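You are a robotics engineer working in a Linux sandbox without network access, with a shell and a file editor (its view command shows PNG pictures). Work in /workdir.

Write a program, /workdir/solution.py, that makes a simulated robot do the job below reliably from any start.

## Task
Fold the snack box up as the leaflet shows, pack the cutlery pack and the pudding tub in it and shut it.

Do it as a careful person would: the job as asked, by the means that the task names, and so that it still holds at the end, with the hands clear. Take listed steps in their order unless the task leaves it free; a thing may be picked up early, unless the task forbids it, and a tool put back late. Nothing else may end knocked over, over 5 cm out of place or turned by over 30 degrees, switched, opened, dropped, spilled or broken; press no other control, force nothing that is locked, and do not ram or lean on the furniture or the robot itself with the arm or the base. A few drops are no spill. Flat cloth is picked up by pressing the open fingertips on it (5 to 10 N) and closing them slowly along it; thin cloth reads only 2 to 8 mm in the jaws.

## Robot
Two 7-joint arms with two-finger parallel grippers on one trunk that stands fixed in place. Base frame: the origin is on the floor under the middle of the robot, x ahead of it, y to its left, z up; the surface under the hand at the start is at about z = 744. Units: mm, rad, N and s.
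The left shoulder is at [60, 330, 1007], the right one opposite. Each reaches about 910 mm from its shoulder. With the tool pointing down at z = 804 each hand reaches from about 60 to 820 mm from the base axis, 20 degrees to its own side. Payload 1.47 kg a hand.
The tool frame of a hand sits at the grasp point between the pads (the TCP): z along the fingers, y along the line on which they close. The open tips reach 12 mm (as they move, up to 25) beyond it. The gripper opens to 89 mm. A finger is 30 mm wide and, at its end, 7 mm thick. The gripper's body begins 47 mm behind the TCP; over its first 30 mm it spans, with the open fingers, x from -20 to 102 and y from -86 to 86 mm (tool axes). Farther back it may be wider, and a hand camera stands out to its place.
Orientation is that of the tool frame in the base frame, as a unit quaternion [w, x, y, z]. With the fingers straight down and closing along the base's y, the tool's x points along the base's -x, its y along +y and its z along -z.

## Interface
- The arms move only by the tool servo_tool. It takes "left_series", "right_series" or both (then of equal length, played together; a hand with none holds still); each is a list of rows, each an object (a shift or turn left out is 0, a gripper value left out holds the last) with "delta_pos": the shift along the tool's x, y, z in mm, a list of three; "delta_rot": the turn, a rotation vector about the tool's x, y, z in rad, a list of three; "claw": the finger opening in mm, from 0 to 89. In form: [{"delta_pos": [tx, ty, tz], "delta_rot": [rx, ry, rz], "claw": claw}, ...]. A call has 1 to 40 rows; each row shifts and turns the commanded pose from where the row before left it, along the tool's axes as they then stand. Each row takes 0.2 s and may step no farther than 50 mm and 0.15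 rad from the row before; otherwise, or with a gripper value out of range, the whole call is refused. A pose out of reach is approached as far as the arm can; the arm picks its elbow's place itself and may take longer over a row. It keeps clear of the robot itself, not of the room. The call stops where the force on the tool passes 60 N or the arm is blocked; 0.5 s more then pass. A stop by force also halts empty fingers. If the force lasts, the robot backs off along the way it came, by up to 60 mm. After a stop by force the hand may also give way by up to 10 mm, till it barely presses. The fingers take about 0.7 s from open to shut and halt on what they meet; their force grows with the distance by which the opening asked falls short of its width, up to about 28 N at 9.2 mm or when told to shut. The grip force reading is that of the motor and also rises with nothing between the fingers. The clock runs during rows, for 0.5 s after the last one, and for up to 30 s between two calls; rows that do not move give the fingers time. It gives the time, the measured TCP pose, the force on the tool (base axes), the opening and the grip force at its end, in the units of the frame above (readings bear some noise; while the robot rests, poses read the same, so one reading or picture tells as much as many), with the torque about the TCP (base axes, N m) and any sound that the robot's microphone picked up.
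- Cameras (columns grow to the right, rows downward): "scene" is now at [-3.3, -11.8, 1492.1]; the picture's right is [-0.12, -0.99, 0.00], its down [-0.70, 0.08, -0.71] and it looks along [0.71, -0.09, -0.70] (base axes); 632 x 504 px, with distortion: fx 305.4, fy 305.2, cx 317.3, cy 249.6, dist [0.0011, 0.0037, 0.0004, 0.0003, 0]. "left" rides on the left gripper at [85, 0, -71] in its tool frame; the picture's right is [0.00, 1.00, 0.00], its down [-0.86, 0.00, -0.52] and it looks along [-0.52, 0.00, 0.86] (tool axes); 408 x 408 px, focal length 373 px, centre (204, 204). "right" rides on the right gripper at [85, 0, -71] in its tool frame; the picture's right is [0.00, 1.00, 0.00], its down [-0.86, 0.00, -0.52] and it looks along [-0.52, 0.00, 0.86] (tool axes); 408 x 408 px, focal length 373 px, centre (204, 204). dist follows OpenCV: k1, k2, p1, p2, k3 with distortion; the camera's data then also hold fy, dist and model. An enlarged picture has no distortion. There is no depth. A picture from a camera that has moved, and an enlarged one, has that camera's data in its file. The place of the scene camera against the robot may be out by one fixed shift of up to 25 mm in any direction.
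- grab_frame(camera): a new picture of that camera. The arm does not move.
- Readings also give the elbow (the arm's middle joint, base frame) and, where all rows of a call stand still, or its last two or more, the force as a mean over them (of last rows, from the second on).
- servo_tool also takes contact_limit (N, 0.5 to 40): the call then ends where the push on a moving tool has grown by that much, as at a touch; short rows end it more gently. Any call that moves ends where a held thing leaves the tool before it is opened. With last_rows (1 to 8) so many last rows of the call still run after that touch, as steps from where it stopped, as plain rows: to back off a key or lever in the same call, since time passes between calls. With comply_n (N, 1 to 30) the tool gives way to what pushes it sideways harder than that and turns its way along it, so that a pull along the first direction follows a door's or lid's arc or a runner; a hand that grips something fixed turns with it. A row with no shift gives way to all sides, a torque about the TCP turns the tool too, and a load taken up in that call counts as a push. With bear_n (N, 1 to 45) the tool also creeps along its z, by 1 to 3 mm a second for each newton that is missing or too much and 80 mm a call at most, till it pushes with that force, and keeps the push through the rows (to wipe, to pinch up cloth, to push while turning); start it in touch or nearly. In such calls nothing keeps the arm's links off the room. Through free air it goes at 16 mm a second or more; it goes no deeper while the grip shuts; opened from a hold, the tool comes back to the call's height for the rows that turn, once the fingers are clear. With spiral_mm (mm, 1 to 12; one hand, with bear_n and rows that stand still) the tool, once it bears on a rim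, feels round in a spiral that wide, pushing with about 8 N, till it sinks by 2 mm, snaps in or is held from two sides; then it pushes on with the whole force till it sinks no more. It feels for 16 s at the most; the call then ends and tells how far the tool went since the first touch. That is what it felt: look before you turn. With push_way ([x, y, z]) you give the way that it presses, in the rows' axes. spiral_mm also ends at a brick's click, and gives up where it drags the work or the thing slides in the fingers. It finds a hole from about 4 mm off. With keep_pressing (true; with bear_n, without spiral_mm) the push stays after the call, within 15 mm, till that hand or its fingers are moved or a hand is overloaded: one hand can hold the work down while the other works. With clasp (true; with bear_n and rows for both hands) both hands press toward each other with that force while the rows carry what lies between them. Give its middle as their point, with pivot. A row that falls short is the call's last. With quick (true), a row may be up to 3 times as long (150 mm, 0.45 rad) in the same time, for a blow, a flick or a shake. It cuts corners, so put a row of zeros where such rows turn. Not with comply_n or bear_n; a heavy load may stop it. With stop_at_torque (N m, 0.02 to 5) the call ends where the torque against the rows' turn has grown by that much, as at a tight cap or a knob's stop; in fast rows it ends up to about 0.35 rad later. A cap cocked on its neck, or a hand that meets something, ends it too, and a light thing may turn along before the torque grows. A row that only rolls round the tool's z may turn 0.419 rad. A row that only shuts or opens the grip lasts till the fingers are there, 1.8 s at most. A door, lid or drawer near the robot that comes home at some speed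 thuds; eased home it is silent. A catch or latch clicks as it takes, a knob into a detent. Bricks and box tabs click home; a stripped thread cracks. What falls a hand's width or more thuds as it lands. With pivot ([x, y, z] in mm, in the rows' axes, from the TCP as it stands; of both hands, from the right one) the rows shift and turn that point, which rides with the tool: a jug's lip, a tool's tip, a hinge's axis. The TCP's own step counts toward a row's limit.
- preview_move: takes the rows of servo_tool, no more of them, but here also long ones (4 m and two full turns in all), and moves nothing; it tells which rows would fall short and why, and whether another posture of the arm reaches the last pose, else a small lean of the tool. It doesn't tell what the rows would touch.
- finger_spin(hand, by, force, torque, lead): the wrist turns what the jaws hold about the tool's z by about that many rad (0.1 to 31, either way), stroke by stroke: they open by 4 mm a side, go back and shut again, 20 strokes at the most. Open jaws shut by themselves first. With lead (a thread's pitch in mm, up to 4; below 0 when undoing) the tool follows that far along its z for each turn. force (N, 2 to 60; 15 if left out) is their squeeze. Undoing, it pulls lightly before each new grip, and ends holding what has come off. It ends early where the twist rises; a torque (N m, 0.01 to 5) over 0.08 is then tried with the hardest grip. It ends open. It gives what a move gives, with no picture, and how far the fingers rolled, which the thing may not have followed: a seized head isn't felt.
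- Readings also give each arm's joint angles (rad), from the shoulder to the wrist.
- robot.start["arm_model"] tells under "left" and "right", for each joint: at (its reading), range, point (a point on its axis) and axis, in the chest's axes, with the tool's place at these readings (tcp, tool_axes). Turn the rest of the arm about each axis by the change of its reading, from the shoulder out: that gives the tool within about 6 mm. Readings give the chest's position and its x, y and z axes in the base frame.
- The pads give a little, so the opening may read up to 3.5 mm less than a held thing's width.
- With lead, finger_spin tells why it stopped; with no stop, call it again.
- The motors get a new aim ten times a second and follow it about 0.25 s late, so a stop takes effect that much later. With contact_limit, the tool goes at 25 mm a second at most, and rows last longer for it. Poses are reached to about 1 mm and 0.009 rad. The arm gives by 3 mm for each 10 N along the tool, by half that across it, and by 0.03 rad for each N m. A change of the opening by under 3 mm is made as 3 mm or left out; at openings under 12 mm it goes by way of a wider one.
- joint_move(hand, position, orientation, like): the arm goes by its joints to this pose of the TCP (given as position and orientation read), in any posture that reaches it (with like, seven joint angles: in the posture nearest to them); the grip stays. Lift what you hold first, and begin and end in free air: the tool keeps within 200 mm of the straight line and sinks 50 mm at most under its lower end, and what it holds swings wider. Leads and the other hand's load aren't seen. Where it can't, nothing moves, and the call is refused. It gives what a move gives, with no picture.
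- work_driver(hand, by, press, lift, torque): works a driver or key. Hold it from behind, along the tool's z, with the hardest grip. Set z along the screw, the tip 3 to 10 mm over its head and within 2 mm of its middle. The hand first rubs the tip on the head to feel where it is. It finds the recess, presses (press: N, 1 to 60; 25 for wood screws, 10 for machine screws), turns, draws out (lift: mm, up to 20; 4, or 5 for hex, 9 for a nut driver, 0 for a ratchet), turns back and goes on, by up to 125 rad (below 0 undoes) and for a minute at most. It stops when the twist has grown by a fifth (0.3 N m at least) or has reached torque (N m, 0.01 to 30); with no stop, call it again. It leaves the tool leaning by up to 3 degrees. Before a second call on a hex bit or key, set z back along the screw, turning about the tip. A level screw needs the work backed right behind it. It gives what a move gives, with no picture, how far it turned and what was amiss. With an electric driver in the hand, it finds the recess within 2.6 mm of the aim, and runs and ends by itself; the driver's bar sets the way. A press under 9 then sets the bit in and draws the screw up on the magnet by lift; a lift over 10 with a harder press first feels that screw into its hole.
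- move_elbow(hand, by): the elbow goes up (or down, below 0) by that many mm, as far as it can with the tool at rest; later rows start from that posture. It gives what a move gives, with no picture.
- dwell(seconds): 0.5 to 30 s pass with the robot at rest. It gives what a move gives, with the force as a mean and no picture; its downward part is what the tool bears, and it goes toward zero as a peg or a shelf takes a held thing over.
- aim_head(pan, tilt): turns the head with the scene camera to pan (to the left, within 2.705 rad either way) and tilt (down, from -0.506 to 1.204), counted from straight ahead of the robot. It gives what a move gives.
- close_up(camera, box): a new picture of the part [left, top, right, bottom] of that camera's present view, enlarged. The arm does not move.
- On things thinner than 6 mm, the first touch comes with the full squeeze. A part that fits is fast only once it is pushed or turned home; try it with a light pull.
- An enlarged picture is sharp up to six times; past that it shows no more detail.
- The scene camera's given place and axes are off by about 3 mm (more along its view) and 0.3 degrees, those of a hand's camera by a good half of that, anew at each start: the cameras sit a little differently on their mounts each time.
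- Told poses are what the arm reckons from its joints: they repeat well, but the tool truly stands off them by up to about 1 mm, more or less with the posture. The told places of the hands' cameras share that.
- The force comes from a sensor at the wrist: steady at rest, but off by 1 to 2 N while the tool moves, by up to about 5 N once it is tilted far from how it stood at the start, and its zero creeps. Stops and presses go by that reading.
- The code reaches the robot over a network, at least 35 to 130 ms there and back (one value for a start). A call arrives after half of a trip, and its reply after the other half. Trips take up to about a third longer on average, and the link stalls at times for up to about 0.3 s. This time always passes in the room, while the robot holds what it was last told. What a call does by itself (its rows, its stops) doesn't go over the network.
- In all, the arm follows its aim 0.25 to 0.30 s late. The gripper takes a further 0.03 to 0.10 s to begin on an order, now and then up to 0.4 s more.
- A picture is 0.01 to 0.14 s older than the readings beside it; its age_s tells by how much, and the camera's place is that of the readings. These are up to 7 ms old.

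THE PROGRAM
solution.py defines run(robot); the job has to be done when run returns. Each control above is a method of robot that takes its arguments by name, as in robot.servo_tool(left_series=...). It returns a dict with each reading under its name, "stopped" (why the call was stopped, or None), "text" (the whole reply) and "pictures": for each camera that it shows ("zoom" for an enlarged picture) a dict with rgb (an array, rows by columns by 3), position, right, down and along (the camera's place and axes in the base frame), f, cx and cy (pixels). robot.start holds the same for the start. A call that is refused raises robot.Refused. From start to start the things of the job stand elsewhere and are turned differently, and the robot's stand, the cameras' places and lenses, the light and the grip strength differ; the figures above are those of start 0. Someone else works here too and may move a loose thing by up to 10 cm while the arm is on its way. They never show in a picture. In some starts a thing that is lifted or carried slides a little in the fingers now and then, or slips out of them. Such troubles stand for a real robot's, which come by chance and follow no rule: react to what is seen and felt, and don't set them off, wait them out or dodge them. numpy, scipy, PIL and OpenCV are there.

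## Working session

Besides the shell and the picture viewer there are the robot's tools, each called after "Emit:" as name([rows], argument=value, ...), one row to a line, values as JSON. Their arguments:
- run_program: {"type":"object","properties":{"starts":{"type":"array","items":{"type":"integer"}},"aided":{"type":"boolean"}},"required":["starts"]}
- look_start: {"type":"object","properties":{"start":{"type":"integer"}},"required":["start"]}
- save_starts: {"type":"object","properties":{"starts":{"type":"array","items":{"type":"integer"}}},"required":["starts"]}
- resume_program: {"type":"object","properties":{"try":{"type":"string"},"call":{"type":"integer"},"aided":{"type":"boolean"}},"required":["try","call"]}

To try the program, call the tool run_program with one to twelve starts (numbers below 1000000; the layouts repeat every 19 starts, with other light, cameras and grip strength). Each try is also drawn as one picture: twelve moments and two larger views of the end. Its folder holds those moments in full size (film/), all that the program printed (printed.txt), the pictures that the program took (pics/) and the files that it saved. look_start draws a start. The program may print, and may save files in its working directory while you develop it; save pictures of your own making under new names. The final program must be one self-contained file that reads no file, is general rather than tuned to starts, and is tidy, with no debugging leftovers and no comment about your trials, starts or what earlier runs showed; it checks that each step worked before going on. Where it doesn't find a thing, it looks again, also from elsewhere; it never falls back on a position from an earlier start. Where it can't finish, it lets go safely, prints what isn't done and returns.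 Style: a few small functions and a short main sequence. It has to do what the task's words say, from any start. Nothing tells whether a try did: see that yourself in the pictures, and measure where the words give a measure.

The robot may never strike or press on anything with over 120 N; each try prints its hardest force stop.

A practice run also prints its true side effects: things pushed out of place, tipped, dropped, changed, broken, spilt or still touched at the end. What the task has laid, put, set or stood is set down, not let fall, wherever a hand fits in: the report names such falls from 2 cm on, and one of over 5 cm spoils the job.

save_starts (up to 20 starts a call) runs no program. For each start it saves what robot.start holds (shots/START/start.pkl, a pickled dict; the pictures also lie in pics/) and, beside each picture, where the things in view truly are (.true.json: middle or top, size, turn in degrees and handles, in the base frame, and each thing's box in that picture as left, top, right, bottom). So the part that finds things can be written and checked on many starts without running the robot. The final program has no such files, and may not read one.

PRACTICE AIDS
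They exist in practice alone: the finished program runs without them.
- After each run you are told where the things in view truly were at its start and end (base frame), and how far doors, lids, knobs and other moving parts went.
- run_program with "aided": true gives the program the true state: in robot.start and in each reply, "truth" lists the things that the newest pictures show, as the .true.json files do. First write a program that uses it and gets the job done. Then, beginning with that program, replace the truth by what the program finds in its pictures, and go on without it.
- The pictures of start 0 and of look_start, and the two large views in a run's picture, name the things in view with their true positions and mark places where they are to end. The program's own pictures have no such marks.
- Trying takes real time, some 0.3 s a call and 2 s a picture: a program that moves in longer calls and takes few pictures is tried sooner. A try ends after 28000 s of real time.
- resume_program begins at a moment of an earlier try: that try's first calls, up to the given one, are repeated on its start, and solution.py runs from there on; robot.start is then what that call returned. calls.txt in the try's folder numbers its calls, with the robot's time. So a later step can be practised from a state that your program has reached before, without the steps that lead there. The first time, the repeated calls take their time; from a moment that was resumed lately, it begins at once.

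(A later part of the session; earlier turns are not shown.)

```bash
cd /workdir && ls && wc -l src/*.py && cat build.sh s.sh seg.sh lg.sh l.sh && cat extra.py
```

```text
att.py
build.sh
col.py
crit.txt
dev.py
dev_survey.py
dur.sh
extra.py
extra5.py
fake.py
fitc.py
fmap.pkl
fmap.py
goals.txt
kin.py
l.sh
lay.pkl
lay.py
ld.py
lg.sh
lib0.py
lib1.py
lib1_good.py
lib1_old.py
log.txt
m.png
m0.png
m1.png
main.py
marks.pkl
mk.sh
mont.py
need.py
p.py
pics
pk.py
pr.sh
rect.py
routes.pkl
runs
s.sh
seg.sh
shots
solution.py
src
src076
start0
sub.py
t1.py
t10.py
t11.py
t12.py
t13.py
t14.py
t2.py
t3.py
t4.py
t5.py
t6.py
t7.py
t8.py
t9.py
top.py
  161 src/a_geometry.py
  153 src/b_vision.py
  166 src/c_rig.py
   96 src/d_eyes.py
  217 src/e_placing.py
  256 src/f_tray.py
  132 src/g_packing.py
  106 src/h_lid.py
   49 src/i_main.py
 1336 total
# usage: build.sh UNTIL [RUN STEP]   (extra.py appended if present)
cat src/[a-y]_*.py dev.py > solution.py
echo "UNTIL = ${1:-99}" >> solution.py
if [ -n "$2" ]; then echo "RESUME = '$(cat runs/$2/state$3.txt)'" >> solution.py; grep "\[$3\]" runs/$2/log.txt; fi
[ -f extra.py ] && cat extra.py >> solution.py
python3 -m pyflakes solution.py 2>/dev/null | grep undefined; python3 -c "import solution"
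N=${1:-$(ls runs | tail -1 | cut -d_ -f1)}; for d in runs/${N}_*; do echo "== $d"; awk '/^#/{h=$1 $3} /!!|short#|stop#|END|GAVE|Error|lid seen|heard.*(thud|crack)/{ if($0 !~ /left the tool/) print h, substr($0,1,150)}' $d/log.txt; done
# seg.sh RUN_START from to
awk "/\[$2\]/{p=1} /\[$3\]/{p=0} p" runs/$1/log.txt | cut -c1-${W:-130} | sed -E 's/ [LR][fb]e=(0\/-[0-9]|90\/9[0-9])//g'
N=${1:-$(ls runs | tail -1 | cut -d_ -f1)}; for d in runs/${N}_*; do echo "== $d"; cut -c1-${W:-170} $d/log.txt; done
sh lg.sh $1 | grep -v -e bias -e 'find the' -e 'held thing' -e 'click, click' | sed -E 's/ [LR][fb]e=(0\/-[0-9]|90\/9[0-9])//g; s/; the comm.*//; s/^(#[0-9]+) t=[0-9]+ (\[[0-9]+\]).*/\1\2/; s/ z-?[0-9.]+ / /' | awk '/^#[0-9]+\[/{printf "%s",$0; next}{print}'
def attempt(arms, eyes, name, step, *details):
    try: globals()[step.__name__](arms, eyes, *details); return True
    except Setback as s: print(s)
VERBOSE=('make_room',); PICS=('make_room+3','make_room+4','make_room+5')
```

```bash
cd /workdir && cat src/a_*.py src/b_*.py
```

```text
"""Folds the snack box, packs the cutlery pack and the pudding tub, and shuts the lid.

Lengths are in mm and angles in degrees. The box frame has its origin on the table under the
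middle of the base panel, u to the right, v toward the lid and z up. Hand poses are written for
the right hand (side +1) and are mirrored in u for the left hand (side -1).
"""
import itertools
import math
import re
from collections import namedtuple
from contextlib import suppress

import cv2
import numpy as np
from scipy.ndimage import map_coordinates
from scipy.spatial.transform import Rotation

RIGHT, LEFT = 1, -1
SIDES = (RIGHT, LEFT)
NAME = {RIGHT: "right", LEFT: "left"}
X, Y, Z = np.eye(3)


class Setback(Exception):
    """A step did not work out; it may be tried again."""


def require(condition, complaint):
    if not condition:
        raise Setback(complaint)


# ---------------------------------------------------------------- geometry

Pose = namedtuple("Pose", "p R claw")


def vec(*values):
    return np.array(values, float)


def unit(v):
    return v / np.linalg.norm(v)


def sin(angle):
    return math.sin(math.radians(angle))


def cos(angle):
    return math.cos(math.radians(angle))


def bearing(v):
    return math.degrees(math.atan2(v[1], v[0]))


def wrap(angle, period=360):
    return (angle + period / 2) % period - period / 2


def rot(axis, angle):
    return cv2.Rodrigues(axis * math.radians(angle))[0]


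def turn_between(a, b):
    return Rotation.from_matrix(a.T @ b).as_rotvec()


def upright(camera):
    """Tool axes with the fingers straight down and the hand camera on that bearing."""
    return rot(Z, camera) * vec(1, -1, -1)


def tip_at(point, out=0, front=0, camera=180, claw=0, spot=(0, 0)):
    """The pose that puts a spot (tool x, y) of the fingertips at a point, the hand leaning out and to the front."""
    R = rot(X, front) @ rot(Y, out) @ upright(camera)
    length = math.sqrt(55 ** 2 - (claw / 2 - 9) ** 2) - 29.8
    return Pose(vec(*point) - R @ vec(*spot, length), R, claw)


def turned(pose, pivot, axis, angle):
    Q, pivot = rot(axis, angle), vec(*pivot)
    return Pose(pivot + Q @ (pose.p - pivot), Q @ pose.R, pose.claw)


def shifted(pose, u=0, v=0, z=0, claw=None):
    return Pose(pose.p + vec(u, v, z), pose.R, pose.claw if claw is None else claw)


def drawn_back(pose, distance, claw=None):
    return shifted(pose, *(-distance * pose.R[:, 2]), claw=claw)


# ---------------------------------------------------------------- the blank

Panel = namedtuple("Panel", "parent hinge axis outline")
CREASE, SIDE_CREASE, EAR_CREASE = 58.5, 100.85, 98.5
WALL, LID, CARD = 62.2, 114.3, 1.5


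def make_panels():
    """The panels of the flat blank, parents first, keyed by name or by (name, side).

    The base and the back wall each turn up from the table about the crease between them.
    """
    def flat(points):
        return np.array([(u, v, CARD / 2) for u, v in points])

    def middle(parent, v, half):
        return Panel(parent, vec(0, v, CARD / 2), np.sign(v) * X, flat(half + [(-a, b) for a, b in half[::-1]]))

    panels = {
        "base": middle(None, CREASE, [(SIDE_CREASE, -CREASE), (SIDE_CREASE, CREASE)])._replace(axis=-X),
        "front": middle("base", -CREASE, [(98.5, -CREASE), (98.5, -120.3)]),
        "back": middle(None, CREASE, [(98.5, CREASE), (98.5, 120.7)]),
        "lid": middle("back", 120.7, [(93, 120.7), (93, 235)]),
        "flap": middle("lid", 235, [(88.5, 235), (88.5, 276), (81, 288), (70, 292.3)]),
    }
    ear = [(EAR_CREASE, 120.3), (130, 116.5), (153, 103.5), (153, 63), (EAR_CREASE, 61)]
    for side in SIDES:
        for name, parent, outline in (
                ("front ear", "front", [(u, -v) for u, v in ear]),
                ("back ear", "back", ear),
                ("outer", "base", [(SIDE_CREASE, -59), (162.9, -59), (162.9, 59), (SIDE_CREASE, 59)]),
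                ("top", ("outer", side), [(162.9, -56.5), (167.7, -56.5), (167.7, 56.5), (162.9, 56.5)]),
                ("inner", ("top", side), [(167.7, -56.5), (229, -53.5), (229, 53.5), (167.7, 56.5)]),
                ("wing", "lid", [(93, 123), (108.5, 125.5), (120.5, 134), (146.7, 171.5), (146.7, 211.5), (93, 231)])):
            points = flat([(side * u, v) for u, v in outline])
            panels[name, side] = Panel(parent, points[0], -side * Y, points)
    return panels


PANELS = make_panels()
PLACE = ("x", "y", "yaw")


def flat_blank(x, y, z, yaw):
    """A state of the box: its place on the table, its apparent size and the angle of every crease."""
    return {"x": x, "y": y, "z": z, "yaw": yaw, "size": 1.0, **dict.fromkeys(PANELS, 0.0)}


def place_of(box):
    return vec(box["x"], box["y"], wrap(box["yaw"] + 90) - 90)


def box_frame(box):
    return vec(box["x"], box["y"], box["z"]), rot(Z, box["yaw"])


def outlines(box):
    """The outline of every panel in the base frame."""
    origin, R = box_frame(box)
    frames, result = {None: (origin, R * box["size"])}, {}
    for key, panel in PANELS.items():
        origin, R = frames[panel.parent]
        Q = R @ rot(panel.axis, max(box[key], 0))
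        frames[key] = origin + (R - Q) @ panel.hinge, Q
        result[key] = frames[key][0] + panel.outline @ Q.T
    return result


# ---------------------------------------------------------------- seeing

CELL = 5
GRID = np.stack(np.mgrid[0:1100:CELL, -1000:700:CELL], -1).astype(float)


def filled(shape, point_sets):
    mask = np.zeros(shape, np.uint8)
    for points in point_sets:
        cv2.fillConvexPoly(mask, cv2.convexHull(np.round(points * 16).astype(np.int32)), 1, shift=4)
    return mask


def floor_plan(solids, corner=GRID[0, 0], shape=GRID.shape[:2]):
    return filled(shape, ((points[:, :2] - corner)[:, ::-1] / CELL for points in solids))


class View:
    """A picture with its camera."""

    def __init__(self, picture):
        self.rgb = cv2.GaussianBlur(np.asarray(picture["rgb"], np.float32), (0, 0), 1)
        self.position = vec(*picture["position"])
        self.axes = vec(picture["right"], picture["down"], picture["along"])
        self.focal, self.centre = picture["f"], vec(picture["cx"], picture["cy"]) - 0.5

    def project(self, points):
        local = (points - self.position) @ self.axes.T
        return local[..., :2] / np.maximum(local[..., 2:], 20) * self.focal + self.centre

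    def on_level(self, pixels, z):
        rays = (pixels - self.centre) / self.focal @ self.axes[:2] + self.axes[2]
        return self.position + rays * (z - self.position[2]) / rays[..., 2:]

    def from_above(self, image, z, grid=GRID):
        pixels = self.project(np.dstack([grid, np.full(grid.shape[:2], z)]))
        return cv2.remap(image, pixels.astype(np.float32), None, cv2.INTER_LINEAR)

    def cover(self, solids):
        return filled(self.rgb.shape[:2], map(self.project, solids))


class Palette:
    """How white things, the table and the card look to one camera, learnt from a picture of the flat blank."""

    def __init__(self, view, region):
        pixels = view.rgb[region]
        level = np.percentile(pixels.sum(1), 75) / 3
        self.white, self.floor = np.ones(3), 0.04 * level
        tints = self.tint(pixels[pixels.sum(1) > level])
        self.tints = vec((0, 0), (-0.35, -0.12), (0.15, -0.3))
        for _ in range(8):
            kind = ((tints[:, None] - self.tints) ** 2).sum(2).argmin(1)
            for k in np.unique(kind):
                self.tints[k] = np.median(tints[kind == k], 0)
        self.white = np.exp(np.insert(self.tints[0], 1, 0))
        self.tints -= self.tints[0].copy()

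    def tint(self, rgb):
        log = np.log(rgb / self.white + self.floor)
        return log[..., ::2] - log[..., 1:2]

    def evidence(self, view):
        """+1 on card, -1 on the table and about 0 on anything grey, such as the arms."""
        distance = ((self.tint(view.rgb)[..., None, :] - self.tints) ** 2).sum(-1)
        weight = np.exp((distance.min(-1, keepdims=True) - distance) / 0.02)
        return (weight @ vec(-0.05, -1, 1) / weight.sum(-1)).astype(np.float32)


def climb(score, state, steps, halvings=7):
    """Maximises a score by trying each entry of the state up and down, in ever smaller steps."""
    best = score(state)
    for level in range(halvings):
        for _ in range(8):
            before = best
            for key, sign in itertools.product(steps, (1, -1)):
                trial = {**state, key: state[key] + sign * steps[key] / 2 ** level}
                value = score(trial)
                if value > best:
                    state, best = trial, value
            if best == before:
                break
    return state


def overlap(box, view, evidence):
    mask = view.cover(outlines(box).values())
    return cv2.mean(evidence, mask)[0] * cv2.countNonZero(mask)


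def find_blank(view, evidence, z):
    """Searches the whole table for the flat blank."""
    plan, found = view.from_above(evidence, z), []
    for yaw in range(-270, 90, 6):
        stencil = floor_plan(outlines(flat_blank(0, 0, 0, yaw)).values(), -70 * CELL, (141, 141))
        match = cv2.filter2D(plan, -1, stencil.astype(np.float32), borderType=cv2.BORDER_CONSTANT)
        found.append((match.max(), *GRID.reshape(-1, 2)[match.argmax()], yaw))
    _, x, y, yaw = max(found)
    return flat_blank(x, y, z, yaw)


def opened(mask, size):
    return cv2.morphologyEx(mask.astype(np.uint8), cv2.MORPH_OPEN, np.ones((size, size), np.uint8))


def blobs(mask, least):
    count, labels, stats, _ = cv2.connectedComponentsWithStats(mask.astype(np.uint8))
    return [labels == k for k in range(1, count) if stats[k, cv2.CC_STAT_AREA] >= least]


def table_outline(view, evidence, z):
    parts = blobs(opened(evidence < -0.55, 5), 1500)
    require(parts, "the table is not in view")
    points = view.on_level(np.argwhere(np.any(parts, 0))[:, ::-1], z)[:, :2].astype(np.float32)
    return np.insert(cv2.boxPoints(cv2.minAreaRect(points)), 2, z, 1)


def signed_distance(mask):
    """For each cell of GRID, how far it lies inside the mask."""
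    inside, outside = (cv2.distanceTransform(part, cv2.DIST_L2, 5) for part in (mask, 1 - mask))
    return CELL * np.clip(np.where(mask, inside - 0.5, 0.5 - outside), -100, 100)


def blue_lettering(view, palette, kernel):
    """How clearly each pixel is blue print on evenly white paper."""
    paper = cv2.morphologyEx(view.rgb, cv2.MORPH_CLOSE, kernel)
    even = (cv2.erode(paper, kernel) > 0.65 * cv2.dilate(paper, kernel)).all(-1)
    white = np.abs(palette.tint(paper)).max(-1) < 0.35
    red, blue = np.moveaxis(palette.tint(view.rgb) - palette.tint(paper), -1, 0)
    return even * white * np.minimum(blue / 0.09, (blue - red) / 0.16)


def orange_lid(view, palette, kernel):
    """How clearly each pixel is redder than the card."""
    return (palette.tint(view.rgb)[..., 0] - palette.tints[2, 0]) / 0.22


def find_mark(view, palette, thing, z):
    """The middle and the bearing of the mark on top of a thing, or None."""
    def square(size):
        return np.ones((1 + 2 * int(size / 2 * view.focal / (view.position[2] - z)),) * 2, np.uint8)

    clarity, best = thing.mark(view, palette, square(9)), (9, None)
    for level in (0.7, 1, 1.4):
        mask = opened(clarity > level, 2)
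        for blob in blobs(cv2.dilate(mask, square(thing.mark_gaps)), 100):
            points = view.on_level(np.argwhere(blob * mask)[:, ::-1], z)[:, :2].astype(np.float32)
            middle, size, angle = cv2.minAreaRect(points)
            misfit = np.abs(vec(min(size), 2 * cv2.minEnclosingCircle(points)[1]) - thing.mark_size).max()
            if misfit < best[0]:
                best = misfit, (vec(*middle, z), angle + 90 * (size[0] < size[1]))
    return best[1]
```

```bash
cd /workdir && cat src/c_*.py src/d_*.py src/e_*.py
```

```text
# ---------------------------------------------------------------- moving

SHOULDER = {side: vec(60, -330 * side, 1007) for side in SIDES}
WRIST = 225
PARK = tip_at((290, -40, 200), out=15, camera=90, claw=30)


def lean_and_roll(R, side):
    """Splits tool axes into a lean and a camera bearing that never crosses the wrist's end stop."""
    axis = np.cross(-Z, R[:, 2])
    size = np.linalg.norm(axis)
    lean = axis * math.degrees(math.atan2(size, -R[2, 2])) / max(size, 1e-9)
    return vec(*lean[:2], 35 * side + wrap(bearing(rot(lean, -1) @ R[:, 0]) - 35 * side))


def between(side, start, goal, step, turn):
    """Evenly spaced poses from start to goal, at most step mm and turn degrees apart."""
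    a, b = lean_and_roll(start.R, side), lean_and_roll(goal.R, side)
    swing = np.linalg.norm((b - a)[:2]) + abs(b[2] - a[2])
    count = math.ceil(max(np.linalg.norm(goal.p - start.p) / step, swing / turn, 1))
    for share in np.arange(1, count + 1) / count:
        *lean, roll = a + (b - a) * share
        yield Pose(start.p + (goal.p - start.p) * share, rot(vec(*lean, 0), 1) @ upright(roll), goal.claw)


def servo_row(start, goal):
    return {"delta_pos": (start.R.T @ (goal.p - start.p)).tolist(),
            "delta_rot": turn_between(start.R, goal.R).tolist(), "claw": float(goal.claw)}


class Arms:
    """Both arms. Poses and forces are given in the box frame, mirrored for the left hand."""

    def __init__(self, robot, frame):
        self.robot, self.frame, self.readings, self.clicks = robot, frame, robot.start, 0
        self.aim = {side: self.measured(side) for side in SIDES}

    def call(self, tool, **arguments):
        self.readings = getattr(self.robot, tool)(**arguments)
        self.clicks += str(self.readings.get("heard")).count("click")
        return self.readings["stopped"]

    def reading(self, side, name):
        return self.readings[f"{NAME[side]}_{name}"]

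    def measured(self, side):
        R = Rotation.from_quat(np.roll(self.reading(side, "orientation"), -1)).as_matrix()
        return Pose(vec(*self.reading(side, "position")), R, np.clip(self.reading(side, "gripper_width"), 0, 89))

    def to_base(self, side, pose):
        axes = self.frame[1] * vec(side, 1, 1)
        return Pose(self.frame[0] + axes @ pose.p, axes @ pose.R * vec(1, side, 1), pose.claw)

    def to_box(self, side, pose):
        axes = (self.frame[1] * vec(side, 1, 1)).T
        return Pose(axes @ (pose.p - self.frame[0]), axes @ pose.R * vec(1, side, 1), pose.claw)

    def pose(self, side):
        return self.to_box(side, self.measured(side))

    def force(self, side):
        return vec(*self.reading(side, "wrist_force")) @ self.frame[1] * vec(side, 1, 1)

    def upper_arm(self, side):
        """Points that enclose the arm from the shoulder to the elbow."""
        corners = vec(*itertools.product((-100, 100), repeat=3))
        return np.vstack([SHOULDER[side] + corners, self.reading(side, "elbow") + corners])

    def play(self, series, **options):
        """Plays equally long lists of base-frame poses; tells whether a touch ended them."""
        while all(series.values()):
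            rows = {f"{NAME[side]}_series": list(map(servo_row, [self.aim[side], *poses], poses[:40]))
                    for side, poses in series.items()}
            stopped = self.call("servo_tool", **rows, **options)
            if stopped:
                self.aim = {side: self.measured(side) for side in SIDES}
                return stopped
            self.aim.update({side: poses[:40][-1] for side, poses in series.items()})
            series = {side: poses[40:] for side, poses in series.items()}
        for side in series:
            if np.linalg.norm(self.measured(side).p - self.aim[side].p) > 25:
                self.aim[side] = self.measured(side)
                return f"the {NAME[side]} hand fell short"
        return None

    def waypoints(self, side, goals, step, turn):
        return [pose for a, b in zip([self.aim[side], *goals], goals) for pose in between(side, a, b, step, turn)]

    def move(self, side, *path, step=40, turn=8):
        """Moves one hand through the poses, and goes on after card has sprung off its fingers."""
        goals, other = [self.to_base(side, pose) for pose in path], self.aim[-side]
        for _ in range(3):
            goals = self.waypoints(side, goals, step, turn)
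            stopped = self.play({side: goals})
            if not stopped:
                return
            if "left the tool" not in stopped:
                break
            self.play({-side: [other]})
            goals = goals[int(re.search(r"\d+|$", stopped).group() or 1) - 1:]
        raise Setback(stopped)

    def approach(self, side, *path):
        """Moves through free air and takes out the error that is left at the end."""
        self.move(side, *path, path[-1])
        self.aim[side] = self.measured(side)

    def grip(self, side, claw):
        self.play({side: [self.aim[side]._replace(claw=claw)]})
        return self.reading(side, "gripper_width")

    def wait(self, seconds):
        self.call("dwell", seconds=seconds)

    def parking(self, side):
        """A pose beside the box, not so near the robot that the elbow would stick out behind."""
        pose = self.to_base(side, PARK)
        return self.to_box(side, shifted(pose, max(0, 410 - pose.p[0])))

    def park(self, side, *path):
        self.move(side, *path, self.parking(side))
        self.take_posture(side, self.aim[side])

    def take_posture(self, side, goal):
        """Goes to a base-frame pose by the joints, and ends with the elbow up."""
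        ahead = bearing(drawn_back(goal, WRIST).p - SHOULDER[side])
        like = np.radians([side * ahead, 10, 0, 120, 0, 50, side * (ahead - lean_and_roll(goal.R, side)[2])])
        stopped = self.call("joint_move", hand=NAME[side], position=goal.p.tolist(), like=like.tolist(),
                            orientation=np.roll(Rotation.from_matrix(goal.R).as_quat(), 1).tolist())
        self.aim[side] = self.measured(side)
        require(not stopped, stopped)

    def feel_way(self, side, *path, step=4):
        """Moves slowly through the poses; tells whether the hand met something on the way."""
        return self.play({side: self.waypoints(side, [self.to_base(side, pose) for pose in path], step, 2)}, contact_limit=5)

    def press(self, side, pose, force, done=lambda: False):
        """Lowers the fingertips onto a pose until they bear straight down with about that force."""
        self.approach(side, shifted(pose, u=15, z=60), shifted(pose, z=14))
        zero, offset = self.force(side), vec(0, 0, 3)
        while self.pose(side).p[2] > pose.p[2] - 8 and offset[2] > -35:
            self.move(side, shifted(pose, *offset), step=4)
            error = self.force(side) - zero - force * Z
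            if error[2] > -0.15 * force or done():
                return
            offset += np.clip(0.5 * error, -4, 4)
        raise Setback("there was nothing to press on")

    def lift_off(self, side):
        self.move(side, shifted(self.pose(side), z=12, claw=0), step=6)
        self.park(side, shifted(self.pose(side), u=30, z=100, claw=0))

    def let_go(self):
        """Frees both hands from whatever they touch and parks them, as far as the arms can."""
        self.aim = {side: self.measured(side) for side in SIDES}
        for side in SIDES:
            with suppress(Setback, self.robot.Refused):
                self.grip(side, min(self.aim[side].claw + 14, 89))
                self.move(side, drawn_back(self.pose(side), 70), step=10)
        for side in SIDES:
            with suppress(Setback, self.robot.Refused):
                self.move(side, shifted(self.pose(side), z=max(0, PARK.p[2] - self.pose(side).p[2])), self.parking(side))
            with suppress(Setback, self.robot.Refused):
                self.take_posture(side, self.to_base(side, self.parking(side)))



ROUGH_TABLE_Z = 744
WORKSPACE = vec(*((x, y, ROUGH_TABLE_Z) for x, y in ((400, -700), (850, -700), (850, 200), (400, 200))))


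class Eyes:
    """Keeps track of the table, and of the place and the creases of the box."""

    def __init__(self, robot, arms):
        self.robot, self.arms = robot, arms
        self.box, self.bias, self.loose = None, dict.fromkeys((*PLACE, "z"), 0), []

    def picture(self, camera):
        return View(self.robot.grab_frame(camera=camera)["pictures"][camera])

    def close_up(self, points):
        pixels, size = self.scene.project(points), vec(*self.scene.rgb.shape[1::-1])
        corners = [*np.clip(pixels.min(0) - 12, 0, size - 40), *np.clip(pixels.max(0) + 12, 40, size)]
        return View(self.robot.close_up(camera="scene", box=list(map(int, corners)))["pictures"]["zoom"])

    def survey(self, z):
        """Finds the table and the flat blank; tells whether the blank was in plain view."""
        view = self.scene = self.picture("scene")
        self.palette = Palette(view, view.cover([WORKSPACE]) > 0)
        evidence = self.palette.evidence(view)
        self.table = table_outline(view, evidence, z)
        evidence *= view.cover([self.table])
        self.box = self.fit(find_blank(view, evidence, z), view, evidence)
        self.map_table()
        return cv2.mean(evidence, view.cover(outlines(self.box).values()))[0] > 0.5

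    def map_table(self):
        """Maps how far each spot of the table is from its edge and from things other than the box."""
        view = self.picture("scene")
        evidence, in_table = self.palette.evidence(view), view.cover([self.table])
        box = view.cover(outlines(self.biased(self.box, 1)).values())
        clutter = (evidence > 0.3) & ~cv2.dilate(box, None, iterations=3)
        self.backdrop = cv2.erode(in_table & ~clutter, None, iterations=2)
        taken = in_table & (evidence > -0.5) & ~(box & (evidence > 0.1)) & ~view.cover(map(self.arms.upper_arm, SIDES))
        self.depth = signed_distance(floor_plan([self.table]))
        self.room = -signed_distance(opened(view.from_above(taken, self.table[0, 2]), 5))

    def fit(self, box, view, evidence, creases=(), **steps):
        smooth = cv2.GaussianBlur(evidence, (0, 0), 2)

        def score(state):
            return overlap(state, view, smooth)

        for crease in creases:
            trials = [{**box, crease: angle} for angle in range(0, 111, 10)]
            box = max(trials, key=lambda state: score(state) - 2 * abs(state[crease] - 90))
        return climb(score, box, {"x": 16, "y": 16, "yaw": 6, **steps, **dict.fromkeys(self.loose, 12)})

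    def scene_evidence(self):
        flat = {**self.box, **dict.fromkeys(PANELS, 0)}
        view = self.close_up(np.vstack([*outlines(flat).values(), *outlines(self.box).values()]))
        pixels = np.dstack(np.indices(view.rgb.shape[:2])[::-1])
        backdrop = self.scene.from_above(self.backdrop, 0, view.on_level(pixels, 0)[..., :2])
        return view, self.palette.evidence(view) * backdrop

    def hand_evidence(self, side):
        view = self.picture(NAME[side])
        card = view.rgb[view.cover(outlines(self.box).values()) > 0]
        view.rgb /= np.exp(np.insert(np.median(self.palette.tint(card), 0) - self.palette.tints[2], 1, 0))
        return view, self.palette.evidence(view)

    def biased(self, box, sign):
        return {key: value + sign * self.bias.get(key, 0) for key, value in box.items()}

    def glance(self, *creases):
        return self.biased(self.fit(self.biased(self.box, 1), *self.scene_evidence(), creases), -1)

    def look(self, *creases):
        """Measures the box anew with the scene camera, searching widely for the creases just folded."""
        self.loose += [crease for crease in creases if crease not in self.loose]
        for _ in range(3):
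            before, self.box = self.box, self.glance(*creases)
            if np.abs(place_of(self.box) - place_of(before)).max() < 30:
                break
        self.arms.frame = box_frame(self.box)
        return self.box

    def settle(self, angle, *creases):
        """Notes creases whose angle is known, so that they are no longer fitted."""
        self.box.update(dict.fromkeys(creases, angle))
        self.loose = [crease for crease in self.loose if crease not in creases]

    def spot(self, thing, around, reach, height):
        """Looks for a thing whose top is that high over the table in one part of the scene."""
        shift = vec(self.bias["x"], self.bias["y"], self.bias["z"])
        view = self.close_up(around + shift + reach * vec(X, Y, -X, -Y))
        found = find_mark(view, self.palette, thing, self.box["z"] + height + shift[2])
        if found and cv2.pointPolygonTest(self.table[:, :2].copy(), tuple(found[0][:2]), False) > 0:
            return found[0] - shift, found[1]
        return None


# ---------------------------------------------------------------- laying the blank out

AHEAD = box_frame(flat_blank(400, -165, ROUGH_TABLE_Z, -90))
ASIDE = {RIGHT: tip_at((200, -560, 1000), out=20, front=5, camera=0, claw=30),
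         LEFT: tip_at((275, 205, 870), out=20, front=-5, camera=0, claw=30)}
NOTCHES = [vec((165, right), (-165, left)) for right, left in itertools.product((70, -70), repeat=2)]


def clear_view(arms):
    for side in SIDES:
        arms.take_posture(side, ASIDE[side])


def survey(arms, eyes):
    clear_view(arms)
    for pan in (-0.25, -0.7, 0.2):
        arms.call("aim_head", pan=pan, tilt=0.9)
        if eyes.survey(ROUGH_TABLE_Z):
            return
    raise Setback("the blank is not in view")


def spots(points, places):
    """Points of the box frame for each of many places (x, y, yaw), as complex numbers."""
    return places[:, :2] @ [[1], [1j]] + np.exp(1j * np.radians(places[:, 2:])) * (points[:, :2] @ [1, 1j])


def sample(eyes, plan, points, places):
    """The values of a map of the table under the points, for each place."""
    cells = (spots(points, places + place_of(eyes.bias)) - complex(*GRID[0, 0])) / CELL
    return map_coordinates(plan, [cells.real, cells.imag], order=1, mode="nearest")


def rim(eyes):
    """Points along the edges of all panels as they now stand, in the box frame."""
    shapes = outlines({**eyes.box, **dict.fromkeys(PLACE, 0)}).values()
    return np.vstack([np.linspace(a, b, 6) for shape in shapes for a, b in zip(shape, np.roll(shape, 1, 0))])


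def clearance(eyes):
    """How far each point of the blank's rim now is from other things."""
    return sample(eyes, eyes.room, rim(eyes), place_of(eyes.box)[None])[0]


def excess(value):
    return np.maximum(value, 0)


def clash(eyes, points, places, margin=35):
    """A penalty for lying close to other things or too far over the table's edge."""
    room = sample(eyes, eyes.room, points, places).min(1)
    depth = sample(eyes, eyes.depth, PANELS["base"].outline, places).min(1)
    return 3 * excess(8 - room) + excess(margin - room) ** 2 / 60 + 3 * excess(10 - depth)


def distance_to(shoulder, points):
    return np.abs(points - complex(*shoulder[:2]))


def strain(poses, places):
    """A penalty for wrists that would be too far from their shoulders or too near the robot."""
    cost = 0
    for side, pose in poses:
        u, v, z = drawn_back(pose, WRIST).p
        wrist = spots(vec((side * u, v)), places)[:, 0]
        own, other = distance_to(SHOULDER[side], wrist), distance_to(SHOULDER[-side], wrist)
        reach = np.hypot(own, ROUGH_TABLE_Z + z - SHOULDER[side][2])
        cost += sum(excess(value) ** 2 for value in (reach - 685, 215 - own, 240 - other, 165 - wrist.real)) / 60
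    return cost


def jut(eyes, places):
    """How far the front wall juts out over the table's edge where it is lifted."""
    return -sample(eyes, eyes.depth, vec((-70, -120)), places)[:, 0]


def edge_strain(places):
    return strain(((LEFT, at_front_wall(0, 70, 8, 22)), (RIGHT, BASE_HOLD)), places)


def at_edge(eyes, places):
    """The cost of places for raising the front wall.

    Parts of the blank that touch another thing are moved as little as possible, as it may ride along.
    """
    points, gaps = rim(eyes), clearance(eyes)
    travel = np.abs(spots(points, places) - spots(points, place_of(eyes.box)[None]))
    return (0.02 * np.abs(places[:, 1] + 170) + 0.1 * np.abs(places[:, 2] + 98) + (jut(eyes, places) - 30) ** 2 / 20
            + 0.02 * travel.mean(1) + 0.12 * (travel * (gaps < 8)).max(1)
            + edge_strain(places) + clash(eyes, points[gaps > 30], places))


def in_reach(eyes, places):
    """The cost of places for the folds that are still to come."""
    either_hand = ON_WALL, PINCH, BACK_EAR_PATH[0], front_grip(8), at_side_wall(50, 48)
    poses = [(RIGHT, behind_lid(80)), *itertools.product(SIDES, either_hand)]
    poses += [(LEFT, berth_of(TUB, TUB_PITCH))] if eyes.box["back"] else [(LEFT, BACK_HOLD), (RIGHT, behind_lid(9))]
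    depth = sample(eyes, eyes.depth, vec((-100, -CREASE), (100, -CREASE), (-204, 30)), places).min(1)
    return (0.03 * np.linalg.norm(places[:, :2] - (510, -170), axis=1) + 0.3 * np.abs(places[:, 2] + 98)
            + excess(60 - depth) ** 2 / 60 + strain(poses, places) + clash(eyes, rim(eyes), places, 45))


def route(eyes, goal):
    """Closely spaced places that lead the blank to the goal, bent away from other things like an elastic band."""
    start = place_of(eyes.box)
    places = np.linspace(start, goal, 1 + math.ceil(np.abs((goal - start) / (25, 25, 7)).max()))
    swerves = vec(*itertools.product(range(-20, 21, 2), range(-20, 21, 2), [0]))
    free_rim = rim(eyes)[clearance(eyes) > 30]
    for _, k in itertools.product(range(15), range(1, len(places) - 1)):
        options = (places[k - 1] + places[k + 1]) / 2 + swerves
        places[k] = options[(clash(eyes, free_rim, options, 45) + (swerves ** 2).sum(1) / 12).argmin()]
    travel = np.append(0, np.linalg.norm(np.diff(places, axis=0) * (1, 1, 3), axis=1).cumsum())
    marks = np.linspace(0, travel[-1], 2 + int(travel[-1] / 4))
    return np.column_stack([np.interp(marks, travel, column) for column in places.T])


def lean_to_reach(distance):
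    return math.degrees(math.asin(np.clip((distance - 695) / 235, 0, 0.7)))


def fingertip_track(side, track, z):
    """Base-frame poses of the closed fingers along a track on the table, leaning toward the shoulder."""
    def pose(point):
        way = SHOULDER[side] - point
        lean = np.interp(np.linalg.norm(way[:2]), (400, 600, 810, 860), (12, 30, 30, 45))
        return turned(tip_at(point, lean, spot=(-15, 0)), point, Z, bearing(way))

    return [pose(vec(point.real, point.imag, z)) for point in track]


def feel_table(arms, eyes):
    arms.frame, track = AHEAD, spots(vec((0, 0)), place_of(eyes.box)[None])[0]
    pose = arms.to_box(RIGHT, *fingertip_track(RIGHT, track, eyes.box["z"] + CARD))
    arms.approach(RIGHT, shifted(pose, z=130), shifted(pose, z=26))
    require(arms.feel_way(RIGHT, shifted(pose, z=-28), step=1.5), "the table was not felt")
    z = eyes.box["z"] + arms.pose(RIGHT).p[2] - pose.p[2]
    arms.move(RIGHT, shifted(pose, z=140))
    arms.take_posture(RIGHT, ASIDE[RIGHT])
    eyes.survey(z)
    calibrate(arms, eyes)


def choose_notches(eyes, places):
    """A notch in the blank's rim for each hand, from which it can push the blank through the places."""
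    def cost(side, notch):
        track, depth = spots(notch, places), sample(eyes, eyes.depth, notch, places)
        own, other = distance_to(SHOULDER[side], track), distance_to(SHOULDER[-side], track)
        moves = np.diff(spots(vec((120 * side, 0)), places)[:, 0]) / np.exp(1j * np.radians(places[1:, 2]))
        return (excess(moves.imag * np.sign(notch[0, 1])).sum() + 2 * excess(own.max() - 790) + excess(350 - own.min())
                + 2 * excess(330 - other.min()) + 10 * excess(15 - depth[0, 0]) + 3 * excess(10 - depth.min())
                + 3 * excess(40 - sample(eyes, eyes.room, notch, places).min()))

    return min(NOTCHES, key=lambda pair: sum(map(cost, SIDES, pair[:, None]))
               + excess(150 - np.diff(spots(pair, places)).imag.min()))


def drag(arms, eyes, places):
    """Slides the blank through the places, caged between two fingertips that bear on the table."""
    arms.frame, series = AHEAD, {}
    for side, track in zip(SIDES, spots(choose_notches(eyes, places), places).T):
        overrun = track[-1] + vec(4, 7, 10) * np.exp(1j * np.angle(track[-1] - track[-2]))
        poses = fingertip_track(side, np.append(track, overrun), eyes.box["z"])
        arms.take_posture(side, shifted(poses[0], z=140))
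        arms.press(side, arms.to_box(side, poses[0]), 11)
        series[side] = [shifted(pose, z=arms.aim[side].p[2] - poses[0].p[2]) for pose in poses]
    stopped = arms.play(series)
    require(not stopped, stopped)
    arms.play({side: [shifted(series[side][-1], z=z) for z in (6, 15, 50, 95, 140)] for side in SIDES})
    clear_view(arms)


def overview(arms, eyes):
    clear_view(arms)
    eyes.look()
    eyes.map_table()


def best_place(eyes, cost):
    places = vec(*itertools.product(range(280, 641, 6), range(-460, 21, 15), range(-120, -69, 5)))
    return places[cost(eyes, places).argmin()]


def slide_to_edge(arms, eyes):
    overview(arms, eyes)
    goal = best_place(eyes, at_edge)
    for tries in range(4):
        here = place_of(eyes.box)[None]
        at_ease = edge_strain(here) < edge_strain(goal[None]) + 5 + 10 * tries ** 2
        if at_ease and 17 < jut(eyes, here) < 70 and (np.abs(goal - here) < (40, 40, 10)).all():
            return get_ready(arms, eyes)
        drag(arms, eyes, route(eyes, goal))
        eyes.box.update(zip(PLACE, goal))
        eyes.look()
    raise Setback("the blank does not follow the fingers")


def get_ready(arms, eyes):
    calibrate(arms, eyes)
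    arms.frame = box_frame(eyes.box)
    for side in SIDES:
        arms.take_posture(side, arms.to_base(side, arms.parking(side)))


def calibrate(arms, eyes):
    """Measures the scene camera's error against a hand camera, whose own error cancels between opposite views."""
    arms.frame, fits = box_frame({**eyes.box, "yaw": -90}), []
    for camera in (180, 0):
        arms.approach(RIGHT, tip_at((115 * cos(camera), 30, 250), camera=camera, claw=89))
        fits.append(eyes.fit(eyes.box, *eyes.hand_evidence(RIGHT)))
    arms.take_posture(RIGHT, ASIDE[RIGHT])
    require(np.abs(place_of(fits[0]) - place_of(fits[1])).max() < 15, "the blank moved while it was measured")
    seen = eyes.fit(eyes.biased(eyes.box, 1), *eyes.scene_evidence(), size=0.03)
    seen.update(zip("xyz", eyes.scene.position + (box_frame(seen)[0] - eyes.scene.position) / seen["size"]))
    eyes.box.update({key: (fits[0][key] + fits[1][key]) / 2 for key in PLACE})
    eyes.bias = {key: seen[key] - eyes.box[key] for key in eyes.bias}
```

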